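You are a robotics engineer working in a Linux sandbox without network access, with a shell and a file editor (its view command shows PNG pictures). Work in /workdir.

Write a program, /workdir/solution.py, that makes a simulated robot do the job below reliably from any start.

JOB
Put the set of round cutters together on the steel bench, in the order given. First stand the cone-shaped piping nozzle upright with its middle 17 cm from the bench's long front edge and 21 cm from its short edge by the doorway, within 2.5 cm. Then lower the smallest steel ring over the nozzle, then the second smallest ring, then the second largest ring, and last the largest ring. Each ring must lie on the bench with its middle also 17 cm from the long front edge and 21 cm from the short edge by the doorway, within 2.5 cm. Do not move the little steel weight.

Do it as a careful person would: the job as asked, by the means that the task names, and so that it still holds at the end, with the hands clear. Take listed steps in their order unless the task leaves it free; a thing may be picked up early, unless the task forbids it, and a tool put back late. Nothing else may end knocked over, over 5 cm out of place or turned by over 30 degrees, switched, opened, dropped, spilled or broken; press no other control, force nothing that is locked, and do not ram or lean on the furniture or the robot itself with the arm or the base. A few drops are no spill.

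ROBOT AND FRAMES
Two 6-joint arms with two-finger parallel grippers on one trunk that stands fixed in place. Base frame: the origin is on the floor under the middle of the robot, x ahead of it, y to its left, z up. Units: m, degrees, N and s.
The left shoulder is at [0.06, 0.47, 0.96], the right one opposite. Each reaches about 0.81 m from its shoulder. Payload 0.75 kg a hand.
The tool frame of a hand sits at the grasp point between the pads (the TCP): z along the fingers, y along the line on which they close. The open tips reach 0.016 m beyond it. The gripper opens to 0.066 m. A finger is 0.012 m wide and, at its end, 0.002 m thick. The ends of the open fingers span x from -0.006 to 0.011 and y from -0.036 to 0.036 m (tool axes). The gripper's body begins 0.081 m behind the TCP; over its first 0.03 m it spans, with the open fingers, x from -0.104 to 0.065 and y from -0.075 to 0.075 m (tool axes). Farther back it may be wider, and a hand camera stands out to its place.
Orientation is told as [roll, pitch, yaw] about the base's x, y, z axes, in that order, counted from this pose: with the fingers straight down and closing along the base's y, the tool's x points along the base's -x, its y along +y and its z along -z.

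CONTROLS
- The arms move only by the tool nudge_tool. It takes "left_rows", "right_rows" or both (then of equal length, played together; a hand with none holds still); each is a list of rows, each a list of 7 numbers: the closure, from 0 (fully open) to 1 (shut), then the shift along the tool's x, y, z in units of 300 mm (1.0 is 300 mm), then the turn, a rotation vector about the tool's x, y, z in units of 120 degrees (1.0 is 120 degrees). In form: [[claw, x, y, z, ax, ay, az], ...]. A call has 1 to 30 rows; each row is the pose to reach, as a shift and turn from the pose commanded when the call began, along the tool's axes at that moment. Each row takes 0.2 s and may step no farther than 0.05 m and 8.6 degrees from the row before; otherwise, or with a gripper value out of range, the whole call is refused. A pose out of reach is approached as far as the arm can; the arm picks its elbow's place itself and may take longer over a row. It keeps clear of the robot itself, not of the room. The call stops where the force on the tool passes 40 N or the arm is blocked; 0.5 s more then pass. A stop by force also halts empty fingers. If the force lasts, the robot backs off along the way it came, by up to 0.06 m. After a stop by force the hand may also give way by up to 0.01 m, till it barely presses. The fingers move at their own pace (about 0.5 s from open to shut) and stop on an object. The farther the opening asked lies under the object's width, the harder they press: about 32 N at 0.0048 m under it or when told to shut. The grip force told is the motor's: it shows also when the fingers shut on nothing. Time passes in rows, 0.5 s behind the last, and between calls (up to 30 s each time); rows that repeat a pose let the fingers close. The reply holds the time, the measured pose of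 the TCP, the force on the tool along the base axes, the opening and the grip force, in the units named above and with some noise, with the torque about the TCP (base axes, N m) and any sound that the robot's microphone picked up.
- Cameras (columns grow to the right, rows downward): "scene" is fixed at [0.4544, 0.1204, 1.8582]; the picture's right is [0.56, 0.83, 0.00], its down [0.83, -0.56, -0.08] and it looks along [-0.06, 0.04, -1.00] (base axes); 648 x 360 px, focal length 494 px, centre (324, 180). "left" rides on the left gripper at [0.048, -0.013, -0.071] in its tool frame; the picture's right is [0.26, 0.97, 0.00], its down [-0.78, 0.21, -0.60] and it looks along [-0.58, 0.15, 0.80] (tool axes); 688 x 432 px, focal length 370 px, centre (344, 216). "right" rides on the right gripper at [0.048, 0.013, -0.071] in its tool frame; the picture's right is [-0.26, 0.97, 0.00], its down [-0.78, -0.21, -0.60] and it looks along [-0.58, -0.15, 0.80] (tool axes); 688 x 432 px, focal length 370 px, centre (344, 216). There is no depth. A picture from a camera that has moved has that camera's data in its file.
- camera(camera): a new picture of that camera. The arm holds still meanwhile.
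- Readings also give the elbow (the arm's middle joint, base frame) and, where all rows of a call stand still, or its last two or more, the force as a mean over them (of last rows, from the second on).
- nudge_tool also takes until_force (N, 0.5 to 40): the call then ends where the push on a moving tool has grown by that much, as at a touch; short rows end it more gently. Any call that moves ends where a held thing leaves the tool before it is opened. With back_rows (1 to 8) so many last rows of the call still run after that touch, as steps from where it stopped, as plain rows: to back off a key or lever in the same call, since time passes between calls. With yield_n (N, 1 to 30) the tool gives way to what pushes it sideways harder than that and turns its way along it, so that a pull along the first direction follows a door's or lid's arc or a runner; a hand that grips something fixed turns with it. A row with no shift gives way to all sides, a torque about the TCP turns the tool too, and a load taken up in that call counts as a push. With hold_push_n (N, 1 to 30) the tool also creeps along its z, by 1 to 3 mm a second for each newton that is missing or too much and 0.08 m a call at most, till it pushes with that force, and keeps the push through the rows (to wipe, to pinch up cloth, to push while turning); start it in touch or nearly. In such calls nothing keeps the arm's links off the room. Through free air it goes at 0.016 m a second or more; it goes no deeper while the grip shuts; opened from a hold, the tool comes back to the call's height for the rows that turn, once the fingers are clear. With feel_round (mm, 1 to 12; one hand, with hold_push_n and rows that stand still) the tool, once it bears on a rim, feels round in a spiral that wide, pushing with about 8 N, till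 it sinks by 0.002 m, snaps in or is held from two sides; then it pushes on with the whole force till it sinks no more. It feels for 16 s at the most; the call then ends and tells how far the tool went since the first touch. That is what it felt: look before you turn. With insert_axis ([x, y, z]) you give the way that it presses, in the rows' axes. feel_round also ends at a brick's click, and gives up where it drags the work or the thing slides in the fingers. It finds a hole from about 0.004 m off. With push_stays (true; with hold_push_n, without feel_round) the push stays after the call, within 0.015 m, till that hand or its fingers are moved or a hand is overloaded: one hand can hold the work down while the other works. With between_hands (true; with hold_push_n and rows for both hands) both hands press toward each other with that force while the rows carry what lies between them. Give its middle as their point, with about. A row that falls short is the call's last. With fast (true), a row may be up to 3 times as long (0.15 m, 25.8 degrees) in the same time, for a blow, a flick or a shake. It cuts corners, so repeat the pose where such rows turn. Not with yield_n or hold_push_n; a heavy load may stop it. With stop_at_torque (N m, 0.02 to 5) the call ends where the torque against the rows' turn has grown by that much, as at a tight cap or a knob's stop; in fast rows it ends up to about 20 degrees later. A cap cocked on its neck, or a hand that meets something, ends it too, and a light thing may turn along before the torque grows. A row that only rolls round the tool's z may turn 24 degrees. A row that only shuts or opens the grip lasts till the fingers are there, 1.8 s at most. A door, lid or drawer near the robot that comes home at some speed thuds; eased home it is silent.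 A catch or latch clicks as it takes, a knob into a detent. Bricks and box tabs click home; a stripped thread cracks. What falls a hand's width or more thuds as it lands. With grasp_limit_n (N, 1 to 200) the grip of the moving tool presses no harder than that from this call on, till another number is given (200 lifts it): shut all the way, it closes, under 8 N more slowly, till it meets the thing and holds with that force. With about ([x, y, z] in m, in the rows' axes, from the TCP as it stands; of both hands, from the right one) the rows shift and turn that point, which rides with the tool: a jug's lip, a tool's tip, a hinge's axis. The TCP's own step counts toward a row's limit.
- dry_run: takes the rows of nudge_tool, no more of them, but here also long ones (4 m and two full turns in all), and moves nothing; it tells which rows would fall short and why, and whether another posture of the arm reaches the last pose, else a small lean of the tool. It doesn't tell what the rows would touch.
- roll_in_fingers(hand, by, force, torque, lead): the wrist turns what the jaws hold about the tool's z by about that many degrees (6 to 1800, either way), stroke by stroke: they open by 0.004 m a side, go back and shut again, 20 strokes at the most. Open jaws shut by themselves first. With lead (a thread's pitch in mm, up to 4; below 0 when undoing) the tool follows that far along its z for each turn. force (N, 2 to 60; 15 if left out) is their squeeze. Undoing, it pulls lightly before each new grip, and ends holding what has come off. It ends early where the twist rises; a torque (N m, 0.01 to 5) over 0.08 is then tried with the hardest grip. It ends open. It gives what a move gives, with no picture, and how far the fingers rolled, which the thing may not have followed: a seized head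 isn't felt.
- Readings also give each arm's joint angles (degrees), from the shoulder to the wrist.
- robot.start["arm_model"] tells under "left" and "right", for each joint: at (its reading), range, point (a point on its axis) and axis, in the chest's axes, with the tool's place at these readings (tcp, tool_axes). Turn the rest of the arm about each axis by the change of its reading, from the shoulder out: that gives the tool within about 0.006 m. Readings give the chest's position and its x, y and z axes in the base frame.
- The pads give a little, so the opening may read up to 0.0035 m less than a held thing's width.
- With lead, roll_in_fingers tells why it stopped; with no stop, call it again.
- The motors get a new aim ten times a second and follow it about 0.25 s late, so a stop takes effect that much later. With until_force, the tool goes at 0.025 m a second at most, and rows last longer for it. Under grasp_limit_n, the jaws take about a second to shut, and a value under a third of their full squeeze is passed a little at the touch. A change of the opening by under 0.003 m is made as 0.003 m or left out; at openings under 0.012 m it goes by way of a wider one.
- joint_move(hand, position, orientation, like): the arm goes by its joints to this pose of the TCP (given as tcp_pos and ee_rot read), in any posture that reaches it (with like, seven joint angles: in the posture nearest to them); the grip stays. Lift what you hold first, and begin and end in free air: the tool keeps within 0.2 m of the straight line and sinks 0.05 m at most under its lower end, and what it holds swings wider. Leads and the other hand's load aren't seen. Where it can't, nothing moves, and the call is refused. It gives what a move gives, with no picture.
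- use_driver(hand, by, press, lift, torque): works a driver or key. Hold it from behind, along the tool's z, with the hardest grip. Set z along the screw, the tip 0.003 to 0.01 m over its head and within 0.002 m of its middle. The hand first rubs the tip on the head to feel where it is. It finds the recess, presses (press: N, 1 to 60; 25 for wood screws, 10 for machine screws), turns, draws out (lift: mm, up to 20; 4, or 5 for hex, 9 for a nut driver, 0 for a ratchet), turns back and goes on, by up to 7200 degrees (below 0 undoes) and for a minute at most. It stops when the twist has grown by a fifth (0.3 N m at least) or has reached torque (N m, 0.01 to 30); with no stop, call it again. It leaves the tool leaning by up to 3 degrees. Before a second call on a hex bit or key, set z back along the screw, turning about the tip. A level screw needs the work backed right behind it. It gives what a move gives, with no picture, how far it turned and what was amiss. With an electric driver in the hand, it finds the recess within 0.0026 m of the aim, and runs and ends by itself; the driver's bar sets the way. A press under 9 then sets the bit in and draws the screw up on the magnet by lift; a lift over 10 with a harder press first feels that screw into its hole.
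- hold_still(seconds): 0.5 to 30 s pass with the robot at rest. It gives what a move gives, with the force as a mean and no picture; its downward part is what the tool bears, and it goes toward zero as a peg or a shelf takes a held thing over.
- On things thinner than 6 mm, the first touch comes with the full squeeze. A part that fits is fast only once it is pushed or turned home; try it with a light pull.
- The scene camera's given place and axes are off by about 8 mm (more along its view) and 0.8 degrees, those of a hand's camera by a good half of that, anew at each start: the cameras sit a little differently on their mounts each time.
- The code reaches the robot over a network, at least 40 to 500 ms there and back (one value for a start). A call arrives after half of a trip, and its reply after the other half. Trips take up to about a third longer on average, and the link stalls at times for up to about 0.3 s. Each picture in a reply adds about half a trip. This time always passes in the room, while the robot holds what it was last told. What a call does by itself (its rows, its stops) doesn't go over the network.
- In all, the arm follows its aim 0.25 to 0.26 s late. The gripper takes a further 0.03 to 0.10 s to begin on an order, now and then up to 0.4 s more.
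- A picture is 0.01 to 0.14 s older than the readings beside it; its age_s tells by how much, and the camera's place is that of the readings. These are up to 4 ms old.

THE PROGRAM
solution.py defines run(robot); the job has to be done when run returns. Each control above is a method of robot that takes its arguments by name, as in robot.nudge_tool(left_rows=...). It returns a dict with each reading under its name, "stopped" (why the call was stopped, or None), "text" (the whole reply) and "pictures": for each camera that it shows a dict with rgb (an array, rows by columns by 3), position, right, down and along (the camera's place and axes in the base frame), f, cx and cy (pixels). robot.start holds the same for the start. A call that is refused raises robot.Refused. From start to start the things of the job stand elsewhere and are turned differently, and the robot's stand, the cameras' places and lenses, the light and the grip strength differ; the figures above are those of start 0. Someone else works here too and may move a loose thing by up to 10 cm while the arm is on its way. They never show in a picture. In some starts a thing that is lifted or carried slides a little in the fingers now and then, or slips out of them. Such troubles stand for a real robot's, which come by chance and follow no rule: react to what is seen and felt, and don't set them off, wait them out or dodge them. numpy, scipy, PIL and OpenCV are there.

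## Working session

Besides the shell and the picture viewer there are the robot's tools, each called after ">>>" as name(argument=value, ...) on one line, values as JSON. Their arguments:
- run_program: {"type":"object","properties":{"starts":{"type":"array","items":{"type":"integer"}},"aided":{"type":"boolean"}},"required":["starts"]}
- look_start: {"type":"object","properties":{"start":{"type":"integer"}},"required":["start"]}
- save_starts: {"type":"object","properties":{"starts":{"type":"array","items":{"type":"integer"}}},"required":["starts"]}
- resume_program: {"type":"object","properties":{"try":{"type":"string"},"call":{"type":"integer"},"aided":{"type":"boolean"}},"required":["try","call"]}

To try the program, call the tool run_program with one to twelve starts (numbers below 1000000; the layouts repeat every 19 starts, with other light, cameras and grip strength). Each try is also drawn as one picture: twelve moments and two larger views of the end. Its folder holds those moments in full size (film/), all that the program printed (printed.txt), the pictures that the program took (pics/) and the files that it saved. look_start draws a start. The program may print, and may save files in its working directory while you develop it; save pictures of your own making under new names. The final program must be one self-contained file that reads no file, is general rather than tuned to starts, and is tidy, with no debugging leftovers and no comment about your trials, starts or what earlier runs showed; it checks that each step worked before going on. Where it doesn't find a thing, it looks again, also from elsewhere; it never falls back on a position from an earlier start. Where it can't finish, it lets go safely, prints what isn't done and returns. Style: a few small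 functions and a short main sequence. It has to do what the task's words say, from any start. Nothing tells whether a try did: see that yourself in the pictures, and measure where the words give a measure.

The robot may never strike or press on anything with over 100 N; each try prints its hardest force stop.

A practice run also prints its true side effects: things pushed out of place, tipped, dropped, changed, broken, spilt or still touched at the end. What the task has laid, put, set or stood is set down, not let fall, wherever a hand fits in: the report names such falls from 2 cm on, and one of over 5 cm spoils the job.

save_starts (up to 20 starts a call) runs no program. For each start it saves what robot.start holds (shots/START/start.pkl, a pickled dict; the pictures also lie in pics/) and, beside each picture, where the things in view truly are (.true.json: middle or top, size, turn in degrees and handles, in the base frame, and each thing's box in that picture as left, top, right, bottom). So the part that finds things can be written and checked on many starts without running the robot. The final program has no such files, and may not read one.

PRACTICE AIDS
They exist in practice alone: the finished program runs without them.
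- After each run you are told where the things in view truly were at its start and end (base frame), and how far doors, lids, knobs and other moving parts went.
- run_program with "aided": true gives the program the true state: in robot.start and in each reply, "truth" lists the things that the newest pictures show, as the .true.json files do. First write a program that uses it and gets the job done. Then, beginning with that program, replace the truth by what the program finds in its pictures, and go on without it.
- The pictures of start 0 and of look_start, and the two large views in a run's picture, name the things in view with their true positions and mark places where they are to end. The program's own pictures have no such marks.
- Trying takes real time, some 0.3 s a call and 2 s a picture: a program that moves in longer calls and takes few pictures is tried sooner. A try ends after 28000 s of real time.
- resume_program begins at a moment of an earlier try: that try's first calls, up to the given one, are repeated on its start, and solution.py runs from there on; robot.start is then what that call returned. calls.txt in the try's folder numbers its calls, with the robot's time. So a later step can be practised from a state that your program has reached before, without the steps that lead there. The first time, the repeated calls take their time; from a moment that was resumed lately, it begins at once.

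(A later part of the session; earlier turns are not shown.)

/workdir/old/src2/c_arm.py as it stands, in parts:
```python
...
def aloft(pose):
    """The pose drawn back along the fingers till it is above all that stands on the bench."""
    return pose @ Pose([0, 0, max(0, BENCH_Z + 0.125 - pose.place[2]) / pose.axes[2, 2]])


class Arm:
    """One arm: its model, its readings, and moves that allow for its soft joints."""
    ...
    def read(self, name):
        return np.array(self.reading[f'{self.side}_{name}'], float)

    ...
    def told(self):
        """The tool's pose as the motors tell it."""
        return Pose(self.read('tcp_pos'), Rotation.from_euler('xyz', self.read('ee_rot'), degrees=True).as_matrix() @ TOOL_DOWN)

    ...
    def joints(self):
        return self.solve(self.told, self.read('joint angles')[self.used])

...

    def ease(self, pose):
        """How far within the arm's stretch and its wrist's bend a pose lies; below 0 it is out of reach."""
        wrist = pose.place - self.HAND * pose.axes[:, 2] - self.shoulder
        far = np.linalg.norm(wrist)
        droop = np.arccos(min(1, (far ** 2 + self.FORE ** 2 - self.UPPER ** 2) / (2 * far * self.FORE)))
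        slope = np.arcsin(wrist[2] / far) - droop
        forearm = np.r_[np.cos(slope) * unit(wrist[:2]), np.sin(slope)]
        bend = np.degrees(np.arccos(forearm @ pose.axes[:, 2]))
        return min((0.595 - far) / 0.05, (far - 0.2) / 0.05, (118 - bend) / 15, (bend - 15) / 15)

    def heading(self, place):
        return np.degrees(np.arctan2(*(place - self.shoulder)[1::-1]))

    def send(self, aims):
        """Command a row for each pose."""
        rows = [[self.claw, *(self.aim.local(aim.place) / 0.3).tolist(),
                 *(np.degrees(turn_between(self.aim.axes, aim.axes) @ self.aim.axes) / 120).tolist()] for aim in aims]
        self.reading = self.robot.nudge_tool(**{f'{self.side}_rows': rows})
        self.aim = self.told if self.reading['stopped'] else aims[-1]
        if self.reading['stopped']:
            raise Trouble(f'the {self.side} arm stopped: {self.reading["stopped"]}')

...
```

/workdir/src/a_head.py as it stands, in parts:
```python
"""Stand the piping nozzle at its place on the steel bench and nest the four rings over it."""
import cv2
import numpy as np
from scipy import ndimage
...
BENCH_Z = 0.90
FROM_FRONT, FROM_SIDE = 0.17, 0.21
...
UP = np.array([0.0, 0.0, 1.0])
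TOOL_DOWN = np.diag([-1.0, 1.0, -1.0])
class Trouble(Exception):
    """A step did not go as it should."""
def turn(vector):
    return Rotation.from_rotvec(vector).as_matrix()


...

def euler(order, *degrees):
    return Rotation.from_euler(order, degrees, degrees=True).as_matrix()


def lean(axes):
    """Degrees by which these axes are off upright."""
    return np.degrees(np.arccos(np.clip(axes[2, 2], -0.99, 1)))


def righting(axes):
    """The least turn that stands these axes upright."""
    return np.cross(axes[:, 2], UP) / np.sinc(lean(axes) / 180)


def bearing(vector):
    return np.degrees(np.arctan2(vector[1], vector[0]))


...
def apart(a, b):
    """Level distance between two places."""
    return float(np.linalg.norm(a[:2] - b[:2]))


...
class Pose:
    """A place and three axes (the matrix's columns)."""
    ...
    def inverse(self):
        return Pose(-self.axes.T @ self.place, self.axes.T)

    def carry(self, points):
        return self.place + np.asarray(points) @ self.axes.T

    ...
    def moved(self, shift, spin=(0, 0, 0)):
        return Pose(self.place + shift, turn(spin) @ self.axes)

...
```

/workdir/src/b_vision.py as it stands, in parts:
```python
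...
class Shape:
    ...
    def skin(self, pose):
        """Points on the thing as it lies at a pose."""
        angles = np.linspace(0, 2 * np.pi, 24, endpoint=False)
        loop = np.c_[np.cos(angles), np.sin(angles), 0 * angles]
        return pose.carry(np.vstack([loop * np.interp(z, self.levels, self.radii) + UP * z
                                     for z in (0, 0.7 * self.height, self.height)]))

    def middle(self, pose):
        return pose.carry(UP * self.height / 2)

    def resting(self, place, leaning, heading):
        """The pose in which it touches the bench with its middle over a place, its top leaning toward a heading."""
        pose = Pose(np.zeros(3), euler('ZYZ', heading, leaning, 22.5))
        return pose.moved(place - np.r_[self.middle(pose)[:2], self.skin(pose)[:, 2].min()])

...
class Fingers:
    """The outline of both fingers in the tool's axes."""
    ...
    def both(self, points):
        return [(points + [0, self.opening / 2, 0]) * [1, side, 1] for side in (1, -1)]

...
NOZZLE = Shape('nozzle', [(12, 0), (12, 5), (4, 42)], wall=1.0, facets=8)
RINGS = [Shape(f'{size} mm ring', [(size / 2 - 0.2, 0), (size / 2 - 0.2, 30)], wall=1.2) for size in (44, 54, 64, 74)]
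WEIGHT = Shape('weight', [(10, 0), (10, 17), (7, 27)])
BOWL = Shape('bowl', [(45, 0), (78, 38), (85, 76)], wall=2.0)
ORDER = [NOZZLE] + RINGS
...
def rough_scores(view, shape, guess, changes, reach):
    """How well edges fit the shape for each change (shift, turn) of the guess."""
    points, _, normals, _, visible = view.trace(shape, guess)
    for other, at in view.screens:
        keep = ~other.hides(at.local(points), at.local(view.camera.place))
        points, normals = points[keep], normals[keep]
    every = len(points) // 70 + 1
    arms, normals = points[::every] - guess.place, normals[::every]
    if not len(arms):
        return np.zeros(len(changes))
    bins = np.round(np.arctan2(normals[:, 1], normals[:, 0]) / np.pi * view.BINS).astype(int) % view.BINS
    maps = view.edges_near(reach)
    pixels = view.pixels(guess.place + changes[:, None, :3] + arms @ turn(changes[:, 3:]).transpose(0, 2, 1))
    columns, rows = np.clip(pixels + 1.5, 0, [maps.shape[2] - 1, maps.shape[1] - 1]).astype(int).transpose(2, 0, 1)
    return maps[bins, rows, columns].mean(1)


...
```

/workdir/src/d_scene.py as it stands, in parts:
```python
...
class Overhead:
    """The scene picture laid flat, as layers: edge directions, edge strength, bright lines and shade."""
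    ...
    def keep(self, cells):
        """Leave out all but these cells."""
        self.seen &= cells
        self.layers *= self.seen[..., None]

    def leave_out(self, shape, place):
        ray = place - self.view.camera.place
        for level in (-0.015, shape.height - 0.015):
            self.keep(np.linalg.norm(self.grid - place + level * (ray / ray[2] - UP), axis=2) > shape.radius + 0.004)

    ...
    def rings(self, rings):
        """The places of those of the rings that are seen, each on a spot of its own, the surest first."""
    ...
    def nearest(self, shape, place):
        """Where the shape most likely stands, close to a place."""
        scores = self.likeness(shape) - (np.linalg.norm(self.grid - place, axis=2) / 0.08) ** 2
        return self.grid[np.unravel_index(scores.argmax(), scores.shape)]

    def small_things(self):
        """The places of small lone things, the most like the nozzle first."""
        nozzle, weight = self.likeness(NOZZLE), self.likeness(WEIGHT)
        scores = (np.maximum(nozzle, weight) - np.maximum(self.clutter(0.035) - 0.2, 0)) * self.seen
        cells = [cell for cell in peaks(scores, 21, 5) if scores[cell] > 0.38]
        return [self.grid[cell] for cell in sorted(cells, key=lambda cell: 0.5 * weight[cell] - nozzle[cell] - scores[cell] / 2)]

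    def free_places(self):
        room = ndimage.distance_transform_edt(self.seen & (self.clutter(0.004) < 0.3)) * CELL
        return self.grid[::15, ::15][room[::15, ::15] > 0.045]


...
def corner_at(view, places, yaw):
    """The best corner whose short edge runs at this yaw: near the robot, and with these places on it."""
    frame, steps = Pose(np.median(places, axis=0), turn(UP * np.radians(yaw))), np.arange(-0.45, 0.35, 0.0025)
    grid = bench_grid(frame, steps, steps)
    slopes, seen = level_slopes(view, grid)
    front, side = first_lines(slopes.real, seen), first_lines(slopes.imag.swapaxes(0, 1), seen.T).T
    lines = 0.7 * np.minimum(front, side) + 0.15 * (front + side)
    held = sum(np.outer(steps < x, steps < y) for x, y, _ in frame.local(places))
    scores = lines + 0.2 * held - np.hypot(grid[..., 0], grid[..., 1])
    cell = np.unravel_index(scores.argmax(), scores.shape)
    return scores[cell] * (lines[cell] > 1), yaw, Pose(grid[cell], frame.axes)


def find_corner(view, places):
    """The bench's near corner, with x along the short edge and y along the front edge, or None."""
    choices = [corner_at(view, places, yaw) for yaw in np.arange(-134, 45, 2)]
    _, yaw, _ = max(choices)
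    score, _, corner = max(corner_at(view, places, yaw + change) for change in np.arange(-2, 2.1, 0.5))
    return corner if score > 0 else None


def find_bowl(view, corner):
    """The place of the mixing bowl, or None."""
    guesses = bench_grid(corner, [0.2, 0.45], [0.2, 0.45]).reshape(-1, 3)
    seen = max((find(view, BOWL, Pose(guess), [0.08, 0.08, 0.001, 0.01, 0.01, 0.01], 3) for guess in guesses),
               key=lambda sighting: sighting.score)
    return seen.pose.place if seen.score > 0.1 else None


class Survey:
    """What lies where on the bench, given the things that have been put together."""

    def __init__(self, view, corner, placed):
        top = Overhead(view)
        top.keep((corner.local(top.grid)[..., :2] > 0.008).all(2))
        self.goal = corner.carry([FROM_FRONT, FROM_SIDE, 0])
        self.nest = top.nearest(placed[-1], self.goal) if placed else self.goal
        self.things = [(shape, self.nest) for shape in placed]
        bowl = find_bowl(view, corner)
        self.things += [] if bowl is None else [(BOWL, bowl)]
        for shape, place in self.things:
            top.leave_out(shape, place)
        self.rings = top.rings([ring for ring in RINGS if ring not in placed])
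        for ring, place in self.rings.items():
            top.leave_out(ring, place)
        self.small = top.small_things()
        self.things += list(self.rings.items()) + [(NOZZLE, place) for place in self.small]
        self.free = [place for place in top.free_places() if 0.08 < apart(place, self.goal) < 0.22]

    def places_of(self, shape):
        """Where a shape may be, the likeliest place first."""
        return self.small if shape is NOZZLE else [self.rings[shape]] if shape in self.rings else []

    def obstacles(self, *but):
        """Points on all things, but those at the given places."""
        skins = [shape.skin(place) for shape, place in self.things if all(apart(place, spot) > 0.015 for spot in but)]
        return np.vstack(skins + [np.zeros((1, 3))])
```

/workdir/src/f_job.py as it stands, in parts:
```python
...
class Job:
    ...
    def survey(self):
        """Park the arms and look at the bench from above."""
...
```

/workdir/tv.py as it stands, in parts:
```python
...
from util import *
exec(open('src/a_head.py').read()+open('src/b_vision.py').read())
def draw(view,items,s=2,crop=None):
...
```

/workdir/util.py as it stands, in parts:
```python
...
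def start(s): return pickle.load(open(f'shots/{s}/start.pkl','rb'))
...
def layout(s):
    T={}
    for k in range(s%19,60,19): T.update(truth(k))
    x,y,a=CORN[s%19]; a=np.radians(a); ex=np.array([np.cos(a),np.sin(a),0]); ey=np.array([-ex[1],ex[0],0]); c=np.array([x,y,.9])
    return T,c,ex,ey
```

```bash
cd /workdir && python - <<'E'
p='src/d_scene.py'; s=open(p).read()
s=s.replace("[0.08, 0.08, 0.001, 0.01, 0.01, 0.01], 3)","(0.08, 0.001, 0.01, 0.01), 3)")
s=s.replace('''def find_corner(view, places):
    """The bench's near corner, with x along the short edge and y along the front edge, or None."""
    choices = [corner_at(view, places, yaw) for yaw in np.arange(-134, 45, 2)]
    _, yaw, _ = max(choices)
    score, _, corner = max(corner_at(view, places, yaw + change) for change in np.arange(-2, 2.1, 0.5))
    return corner if score > 0 else None
''','''def find_corner(view):
    """The near corner of the bench that the rings lie on, with x along the short edge and y along the front edge."""
    places = np.array(list(Overhead(view).rings(RINGS).values()))
    if not len(places):
        raise Trouble('no ring is seen from above')
    _, yaw, _ = max(corner_at(view, places, yaw) for yaw in np.arange(-134, 45, 2))
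    score, _, corner = max(corner_at(view, places, yaw + change) for change in np.arange(-2, 2.1, 0.5))
    if score <= 0:
        raise Trouble("the bench's corner is not seen")
    return corner
''')
s=s[:s.index('class Survey')]+'''class Survey:
    """What lies where on the bench, given the things that have been put together."""

    def __init__(self, view, corner, placed):
        top = Overhead(view)
        top.keep((corner.local(top.grid)[..., :2] > 0.008).all(2))
        self.goal, self.placed = corner.carry([FROM_FRONT, FROM_SIDE, 0]), list(placed)
        self.nest = top.nearest(placed[-1], self.goal) if placed else self.goal
        self.things = [(shape, self.nest) for shape in placed]
        bowl = find_bowl(view, corner)
        self.things += [] if bowl is None else [(BOWL, bowl)]
        for shape, place in self.things:
            top.leave_out(shape, place)
        self.rings = top.rings([ring for ring in RINGS if ring not in placed])
        for ring, place in self.rings.items():
            top.leave_out(ring, place)
        self.small = top.small_things()
        self.things += list(self.rings.items()) + [(NOZZLE, place) for place in self.small]
        free = [place for place in top.free_places() if 0.09 < apart(place, self.goal) < 0.18]
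        self.free = free[::len(free) // 10 + 1]

    def places_of(self, shape):
        """Where a shape may be, the likeliest place first."""
        return self.small if shape is NOZZLE else [self.rings[shape]] if shape in self.rings else []

    def in_way_of(self, shape):
        """A loose ring that leaves no room for a shape at the nest, or None."""
        return next((ring for ring, place in self.rings.items()
                     if ring is not shape and apart(place, self.nest) < ring.radius + shape.radius + 0.012), None)

    def others(self, shape, start, nest=True):
        """All things but the one that lies at the start, with or without those of the nest."""
        return [(other, place) for other, place in self.things
                if (nest if place is self.nest else other is not shape or apart(place, start) > 0.03)]
'''
open(p,'w').write(s)
E
cat > src/e_plan.py <<'E'


# ---------------------------------------------------------------- planning

def is_wide(shape):
    """Rings too wide for the hand are pinched by their wall."""
    return 2 * shape.radius > Arm.SPAN - 0.006


def gape(shape):
    """How far the fingers open to take a shape."""
    return 0.028 if is_wide(shape) else min(Arm.SPAN, 2 * shape.radius + 0.018)


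def hold_of(shape, tilt, side):
    """The pose of a gripped thing in the tool's axes."""
    axes = hand_axes(0, tilt)
    if is_wide(shape):
        return Pose([0, side * (shape.radius - shape.wall / 2), shape.height - 0.008] - axes @ [0.004, 0, 0.016], axes).inverse()
    return Pose(0.02 * UP - axes @ [0.004, 0, 0.009], axes).inverse()


def holding(hold, pose, axes):
    """The tool pose, near these axes, that has a held thing at a pose, whatever its spin."""
    trim = np.cross((axes @ hold.axes)[:, 2], pose.axes[:, 2])
    axes = turn(trim * (np.linalg.norm(trim) < 0.22)) @ axes
    return Pose(pose.place - axes @ hold.place, axes)


def hover(place, axes):
    """A tool pose from which the hand's camera sees a place on the bench well."""
    pose = Pose(place + 0.015 * UP, axes) @ Pose([0.03, 0, -0.09])
    return pose.moved(UP * max(0, place[2] + 0.085 - pose.place[2]))


def hand_parts(opening):
    return np.array(Arm.BODY + [part for finger in Fingers.BOXES for part in Fingers(opening).both(finger)])


def clearance(tool, parts, points):
    """How near the hand comes to any of the points; the fingertips may come nearer to the bench than its body."""
    local = tool.local(points)[:, None]
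    gaps = np.maximum(np.maximum(parts.min(1) - local, local - parts.max(1)), 0)
    heights = tool.carry(parts)[..., 2].min(1) - BENCH_Z
    return min(np.sqrt((gaps ** 2).sum(2).min()), heights[:len(Arm.BODY)].min() - 0.004, heights.min() + 0.012)


def stances(arms, shape, pose, things):
    """For each arm, tilt and side of the grip: the hand's ways to hold a thing at a pose, as (strain, spin, axes)."""
    points = np.vstack([other.skin(Pose(place)) for other, place in things if apart(place, pose.place) < 0.25] + [UP])
    parts, place = hand_parts(gape(shape)), np.r_[shape.middle(pose)[:2], BENCH_Z]
    leaning = Pose(pose.place, turn(-righting(pose.axes)))
    frames = [leaning @ Pose(np.zeros(3), hand_axes(bearing(pose.axes[:, 2]) + yaw, 0) @ TOOL_DOWN) for yaw in range(0, 360, 10)]
    ways = {}
    for tilt, side in itertools.product(range(-140, 141, 5), (1, -1) if is_wide(shape) else (0,)):
        grip = hold_of(shape, tilt, side).inverse()
        tools = [frame @ grip for frame in frames]
        for arm, tool in itertools.product(arms, [tool for tool in tools if -0.7 < -tool.axes[2, 0] and tool.axes[2, 2] < -0.49]):
            strain = arm.strain(tool.moved(0.05 * UP), aloft(tool), aloft(hover(place, tool.axes)))
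            if strain < np.inf:
                strain += 12 * max(0, 1 - clearance(tool, parts, points) / 0.016) ** 2
                ways.setdefault((arm, tilt, side), []).append((strain, arm.posture(tool) @ [1, 0, 0, 0, 0, -1], tool.axes))
    return {way: sorted(choices, key=lambda choice: choice[0])[:8] for way, choices in ways.items()}


def blindness(arm, tilt, side):
    """How badly the hand's camera sees the nest through a ring that is held in this way."""
    return min(12, (max(0, tilt + (20 if side else 10)) / 10) ** 2) + 0.6 * (side == {'left': -1, 'right': 1}[arm.side])


class Plan:
    """The easiest way to carry a shape from one pose to another in one grip; a fallen thing may be stood up aslant."""

    def __init__(self, shape, start, taking, end, putting, nests):
        self.shape, self.start, self.end, self.nests, self.strain = shape, start, end, nests, np.inf
        slants = (0, 20, -20) if lean(start.axes) > 60 > lean(end.axes) else (0,)
        for ((arm, tilt, side), takes), slant in itertools.product(taking.items(), slants):
            extra = blindness(arm, tilt, side) * (nests and shape in RINGS) + abs(slant) / 10
            for take, put in itertools.product(takes, putting.get((arm, tilt + slant, side), [])):
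                strain = take[0] + put[0] + extra + ((take[1] - put[1]) / 120) ** 2
                if strain < self.strain and abs(take[1] - put[1]) < 170:
                    self.strain, self.arm, self.hold = strain, arm, hold_of(shape, tilt, side)
                    self.taking, self.putting = take[2], put[2]


def stopovers(arms, survey, shape, start):
    """Poses in which a thing may be put down on its way: upright, or if it has fallen also with its foot away from an arm."""
    poses = [Pose(place) for place in survey.free]
    if lean(start.axes) > 60:
        poses += [shape.resting(place, lean(start.axes), arm.heading(place) + 180) for place in survey.free[::2] for arm in arms]
    return poses


def plan_move(arms, survey, shape, start, aside):
    """A plan that takes a thing to the nest, or to a free place if it is to go aside or has to change grips there."""
    things, nest = survey.others(shape, start.place), Pose(survey.nest)
    taking = stances(arms, shape, start, things)
    putting = stances(arms, shape, nest, survey.others(shape, start.place, nest=False))
    direct = Plan(shape, start, taking, nest, putting, True)
    choices = [(np.inf if aside else direct.strain, direct)]
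    for stop in stopovers(arms, survey, shape, start) if taking and choices[0][0] > 8 else []:
        there = stances(arms, shape, stop, things)
        first, second = Plan(shape, start, taking, stop, there, False), Plan(shape, stop, there, nest, putting, True)
        choices.append((first.strain + second.strain + 2 + 5 * apart(start.place, stop.place), first))
    cost, plan = min(choices, key=lambda choice: choice[0])
    if cost == np.inf:
        raise Trouble(f'the {shape.name} is out of reach')
    return plan
E
python - <<'E'
p='src/c_arm.py'; s=open(p).read()
a=s.index('    def ease(self'); b=s.index('    def send(')
s=s[:a]+'''    def strain(self, *poses):
        """How awkward the worst of these poses is for the arm; out of reach it is infinite."""
        worst = 0
        for pose in poses:
            _, _, elbow, forearm, wrist, roll = self.posture(pose.moved(self.offset))
            ease = min(1, (elbow - 16) / 32, (140 - elbow) / 10, (90 - abs(forearm)) / 30,
                       (120 - wrist) / 15, (wrist - 15) / 15, (168 - abs(roll)) / 6)
            if ease < 0:
                return np.inf
            worst = max(worst, 6 * (1 - ease) ** 2 + (lean(-pose.axes) / 45) ** 2 + (forearm / 50) ** 2 + (roll / 400) ** 2)
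        return worst

'''+s[b:]
s=s.replace("turn(UP * np.radians(self.heading(pose.place)))","yawed(self.heading(pose.place))").replace("turn(UP * np.radians(self.heading(self.tool.place)))","yawed(self.heading(self.tool.place))")
s=s.replace("return euler('xyz', 0, -tilt, yaw) @ TOOL_DOWN","return yawed(yaw) @ pitched(-tilt) @ TOOL_DOWN")
s=s.replace("euler('xyz', *self.read('ee_rot')) @ TOOL_DOWN","Rotation.from_euler('xyz', self.read('ee_rot'), degrees=True).as_matrix() @ TOOL_DOWN")
s=s.replace("euler('ZY', bearing(wrist), rise - raised + bent).T @ pose.axes","(yawed(bearing(wrist)) @ pitched(rise - raised + bent)).T @ pose.axes")
s=s.replace('''        forearm = euler('ZY', joints[0], joints[1] + joints[2])
        elbow = self.shoulder + self.UPPER * euler('ZY', *joints[:2])[:, 2]
        wrist = elbow + self.FORE * forearm[:, 2]
        return elbow, wrist, Pose(wrist, forearm @ euler('ZYZ', *joints[3:])) @ Pose(self.HAND * UP)
''','''        upper = Pose(self.shoulder, yawed(joints[0]) @ pitched(joints[1]))
        elbow = upper @ Pose(self.UPPER * UP, pitched(joints[2]))
        wrist = elbow @ Pose(self.FORE * UP, yawed(joints[3]) @ pitched(joints[4]) @ yawed(joints[5]))
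        return elbow.place, wrist.place, wrist @ Pose(self.HAND * UP)
''')
open(p,'w').write(s)
p='src/a_head.py'; s=open(p).read()
s=s.replace('''def euler(order, *degrees):
    return Rotation.from_euler(order, degrees, degrees=True).as_matrix()
''','''def yawed(degrees):
    return turn((0, 0, np.radians(degrees)))


def pitched(degrees):
    return turn((0, np.radians(degrees), 0))
''').replace('''    return Rotation.from_rotvec(vector).as_matrix()''','''    return cv2.Rodrigues(np.array(vector, float))[0]''').replace('import cv2\n','import itertools\n\nimport cv2\n')
s=s.replace("np.degrees(np.arccos(np.clip(axes[2, 2], -0.99, 1)))","np.degrees(np.arctan2(np.hypot(*axes[:2, 2]), axes[2, 2]))")
open(p,'w').write(s)
p='src/b_vision.py'; s=open(p).read()
s=s.replace("euler('ZYZ', heading, leaning, 22.5)","yawed(heading) @ pitched(leaning) @ yawed(22.5)").replace("arms @ turn(changes[:, 3:]).transpose(0, 2, 1)","arms @ Rotation.from_rotvec(-changes[:, 3:]).as_matrix()")
open(p,'w').write(s)
p='src/d_scene.py'; s=open(p).read()
s=s.replace("turn(UP * np.radians(yaw))","yawed(yaw)"); open(p,'w').write(s)
p='src/e_plan.py'; s=open(p).read()
s=s.replace("hand_axes(bearing(pose.axes[:, 2]) + yaw, 0) @ TOOL_DOWN","yawed(bearing(pose.axes[:, 2]) + yaw)").replace("if -0.7 < -tool.axes[2, 0] and tool.axes[2, 2] < -0.49","if tool.axes[2, 0] < 0.72 and tool.axes[2, 2] < -0.49"); open(p,'w').write(s)
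E
cat > tp.py <<'E'
import sys,time,glob,types
from util import *
exec(''.join(open(f).read() for f in sorted(glob.glob('src/[a-e]_*.py'))))
class Rb: pass
def world(s):
    rb=Rb(); rb.start=start(s); arms=[Arm(rb,h) for h in('left','right')]
    T,c,ex,ey=layout(s); P=lambda k:np.r_[T[k]['centre'][:2],.9]
    pl={NOZZLE:P('star piping nozzle'),**{r:P('r'+r.name[:2]) for r in RINGS}}
    ex_=[(BOWL,c+ex*(np.array(P('r64')-c)@ex+.16)+ey*.39)]+([(WEIGHT,P('test weight'))] if 'test weight' in T else [])
    S=Survey.__new__(Survey); S.goal=S.nest=c+.17*ex+.21*ey
    def upd():
        S.things=list(pl.items())+ex_
        free=[p for p in (c+ex*x+ey*y for x in np.arange(.055,.4,.03) for y in np.arange(.055,.45,.03)) if .09<apart(p,S.goal)<.18 and all(apart(p,q)>sh.radius+.05 for sh,q in S.things)]
        S.free=free[::len(free)//10+1]
    return arms,S,pl,upd
def desc(S,p):
    def d(pose,axes,things):
        tool=holding(p.hold,pose,axes); q=p.arm.posture(tool.moved(.05*UP)); pts=np.vstack([o.skin(Pose(x)) for o,x in things]+[UP])
        return 'r%+.0f e%.0f c%.0f'%(q[5],q[2],1000*clearance(tool,hand_parts(gape(p.shape)),pts))
    ax=p.hold.inverse().axes; tl=np.degrees(np.arctan2(ax[0,2],-ax[2,2]))
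    return '| %s %s%+.0f%s %.1f [%s][%s]%s '%(p.shape.name[:2],p.arm.side[0],tl,'' if not is_wide(p.shape) else '+-'[int(p.hold.place[1]<0)],p.strain,d(p.start,p.taking,S.others(p.shape,p.start.place)),d(p.end,p.putting,S.others(p.shape,p.start.place,not p.nests)),'' if p.nests else ' STAGE%.0f'%lean(p.end.axes))
def one(s):
    arms,S,pl,upd=world(s); out=f'{s:2d} '; t=time.time()
    for shp in ORDER:
        for k in range(2):
            upd(); p=plan_move(arms,S,shp,Pose(pl[shp]),False); out+=desc(S,p)
            pl[shp]=S.nest if p.nests else p.end.place
            if p.nests: break
    return out+'%.0fs'%(time.time()-t)
if __name__=='__main__':
    from multiprocessing import Pool
    with Pool(2) as p:
        for o in p.imap(one,[int(a) for a in sys.argv[1:]] or range(19)): print(o,flush=True)
E
export OMP_NUM_THREADS=1 OPENBLAS_NUM_THREADS=1; time python tp.py
```

```text
 0 | no l+10 0.2 [r+11 e58 c24][r+5 e58 c15] | 44 l-30 2.3 [r-155 e40 c13][r-126 e78 c18] | 54 l-10 0.9 [r-130 e55 c15][r-142 e58 c24] | 64 l-25- 1.6 [r+147 e39 c14][r+152 e74 c31] | 74 l-20- 0.8 [r-162 e64 c32][r-152 e75 c32] 6s
 1 | no l+5 0.1 [r+12 e64 c25][r-6 e50 c21] | 44 l-20 1.5 [r+154 e52 c23][r+94 e52 c14] | 54 l-15 0.5 [r-134 e85 c23][r-128 e61 c23] | 64 l-20- 0.8 [r+124 e47 c17][r+143 e65 c32] | 74 l-20- 0.8 [r+144 e61 c32][r+155 e68 c32] 8s
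 2 | no l+40 2.5 [r+7 e43 c23][r-22 e39 c14] | 44 r-35 3.2 [r-164 e38 c15][r-98 e47 c14] | 54 r-20 0.8 [r-148 e65 c18][r-161 e56 c23] | 64 r-20+ 0.9 [r+124 e91 c20][r+152 e59 c32] | 74 r-20+ 0.8 [r-150 e85 c32][r-157 e51 c32] 7s
 3 | no l+0 0.0 [r+10 e64 c25][r-14 e62 c19] | 44 l-15 0.6 [r-141 e57 c20][r-105 e71 c23] | 54 l-10 0.2 [r+51 e62 c16][r+70 e59 c24] | 64 l-20- 0.8 [r+145 e52 c18][r+155 e82 c32] | 74 l-20- 0.8 [r+143 e65 c32][r+154 e82 c32] 7s
 4 | no l+45 4.0 [r-1 e43 c23][r+45 e40 c12] | 44 r-35 2.7 [r-152 e41 c22][r-98 e47 c20] | 54 r-20 0.8 [r-150 e71 c18][r-161 e56 c23] | 64 r-20+ 1.1 [r-84 e68 c21][r-146 e47 c32] | 74 r-20+ 0.8 [r-152 e91 c32][r-157 e51 c32] 7s
 5 | no l+50 4.8 [r+0 e32 c23][r-39 e64 c23] STAGE0 | no r+40 2.4 [r-6 e39 c14][r-23 e46 c15] | 44 r+50 8.4 [r+15 e24 c10][r-39 e60 c23] STAGE0 | 44 r-40 4.2 [r+154 e51 c14][r+141 e45 c10] | 54 r-30 6.4 [r+119 e49 c8][r+162 e31 c16] | 64 r-40- 2.9 [r+141 e76 c20][r+153 e46 c22] | 74 r-35+ 2.0 [r+146 e95 c30][r+149 e46 c30] 13s
 6 | no l+45 5.0 [r+0 e37 c23][r+53 e39 c11] | 44 r-30 2.4 [r-152 e60 c17][r-146 e38 c13] | 54 r-30 8.0 [r-115 e51 c5][r-159 e42 c14] | 64 r-30+ 1.8 [r+113 e84 c20][r+162 e47 c30] | 74 r-30+ 1.5 [r+158 e89 c30][r+163 e47 c30] 7s
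 7 | no l+10 0.2 [r+4 e46 c23][r-12 e59 c24] | 44 l-25 1.1 [r+154 e57 c23][r+135 e76 c20] | 54 l-10 0.4 [r-137 e71 c17][r-137 e59 c24] | 64 l-25- 1.5 [r+139 e40 c15][r+145 e74 c31] | 74 l-20- 0.8 [r-156 e67 c32][r-146 e76 c32] 8s
 8 | no l+5 0.1 [r+6 e76 c25][r-6 e50 c19] | 44 l-20 0.9 [r-160 e54 c23][r-136 e69 c21] | 54 l-15 0.6 [r-93 e85 c23][r-118 e58 c23] | 64 l-20- 0.8 [r+144 e62 c19][r+155 e68 c32] | 74 l-20- 0.8 [r+143 e78 c32][r+155 e68 c32] 8s
 9 | no r+15 0.3 [r+4 e44 c23][r+7 e88 c24] | 44 r-25 1.0 [r-159 e53 c22][r-154 e99 c20] | 54 r-10 0.1 [r+18 e62 c24][r+5 e63 c24] | 64 r-15+ 0.6 [r+23 e85 c32][r+28 e64 c32] | 74 r-15+ 0.6 [r+29 e89 c32][r+27 e65 c32] 8s
10 | no l+20 1.0 [r+43 e56 c23][r+51 e45 c13] | 44 l-40 3.1 [r-154 e44 c14][r-108 e67 c14] | 54 l-30 4.7 [r-101 e36 c13][r-131 e63 c22] | 64 l-35+ 3.0 [r+161 e40 c14][r+155 e77 c30] | 74 l-30- 1.4 [r-157 e56 c30][r-148 e72 c30] 6s
11 | no l+30 0.9 [r+8 e84 c23][r+4 e50 c23] | 44 l-35 2.4 [r-158 e41 c22][r-121 e44 c20] | 54 l-30 1.4 [r-152 e79 c22][r-147 e49 c19] | 64 l-35+ 2.5 [r+130 e52 c18][r+156 e62 c30] | 74 l-30- 1.3 [r-160 e68 c30][r-151 e55 c30] 6s
12 | no l+10 0.1 [r-8 e55 c24][r-17 e57 c17] | 44 l-30 1.8 [r-149 e47 c22][r-89 e57 c17] | 54 l-10 0.5 [r+121 e68 c20][r+152 e59 c24] | 64 l-25- 1.8 [r+157 e40 c13][r+152 e74 c31] | 74 l-20- 0.8 [r-162 e63 c32][r-152 e75 c32] 7s
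13 | no r+10 0.1 [r+9 e57 c24][r-0 e90 c24] | 44 r-10 0.3 [r+70 e59 c17][r+36 e74 c24] | 54 r-10 0.1 [r+5 e73 c24][r-9 e71 c24] | 64 r-15+ 0.5 [r+7 e90 c32][r+13 e68 c32] | 74 r-15+ 0.5 [r+20 e95 c32][r+13 e68 c32] 9s
14 | no l+55 10.5 [r+23 e32 c14][r+74 e41 c7] | 44 r+50 5.7 [r+52 e32 c16][r+67 e86 c15] STAGE0 | 44 r-30 5.5 [r-161 e71 c22][r-136 e32 c10] | 54 r-35 2.7 [r+162 e68 c13][r+131 e40 c22] | 64 r-30+ 1.8 [r+115 e82 c16][r+163 e46 c30] | 74 r-30+ 1.5 [r+162 e93 c30][r+163 e47 c30] 15s
15 | no l+0 0.0 [r+9 e94 c25][r-17 e64 c24] | 44 l-15 0.6 [r+129 e57 c23][r+93 e69 c16] | 54 l-10 0.4 [r-121 e59 c20][r-81 e65 c24] | 64 l-25+ 1.8 [r+157 e52 c31][r+158 e93 c31] | 74 l-25- 1.0 [r-155 e58 c31][r-150 e94 c31] 8s
16 | no l+20 0.4 [r+5 e75 c23][r-2 e50 c17] | 44 l-30 1.4 [r-154 e49 c22][r-138 e62 c16] | 54 l-25 1.1 [r-159 e96 c23][r-130 e52 c19] | 64 l-25- 1.1 [r+138 e48 c16][r+148 e52 c31] | 74 l-20- 0.9 [r-154 e76 c32][r-161 e56 c32] 7s
17 | no l+15 0.3 [r+5 e73 c24][r-7 e45 c20] | 44 l-35 1.8 [r-162 e63 c15][r-154 e75 c15] | 54 l-20 0.9 [r-159 e82 c23][r-150 e54 c14] | 64 l-20- 1.1 [r+146 e42 c16][r+156 e51 c32] | 74 l-20- 0.8 [r+145 e56 c32][r+156 e50 c32] 7s
18 | no l+20 0.4 [r+6 e60 c23][r-2 e50 c23] | 44 l-30 1.6 [r-155 e41 c22][r-151 e65 c22] | 54 l-20 0.9 [r-153 e80 c23][r-157 e52 c23] | 64 l-30+ 2.0 [r-152 e48 c18][r-148 e60 c30] | 74 l-20- 0.9 [r-158 e65 c32][r-161 e56 c32] 5s
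real	1m17.731s
user	2m27.830s
sys	0m0.215s
```

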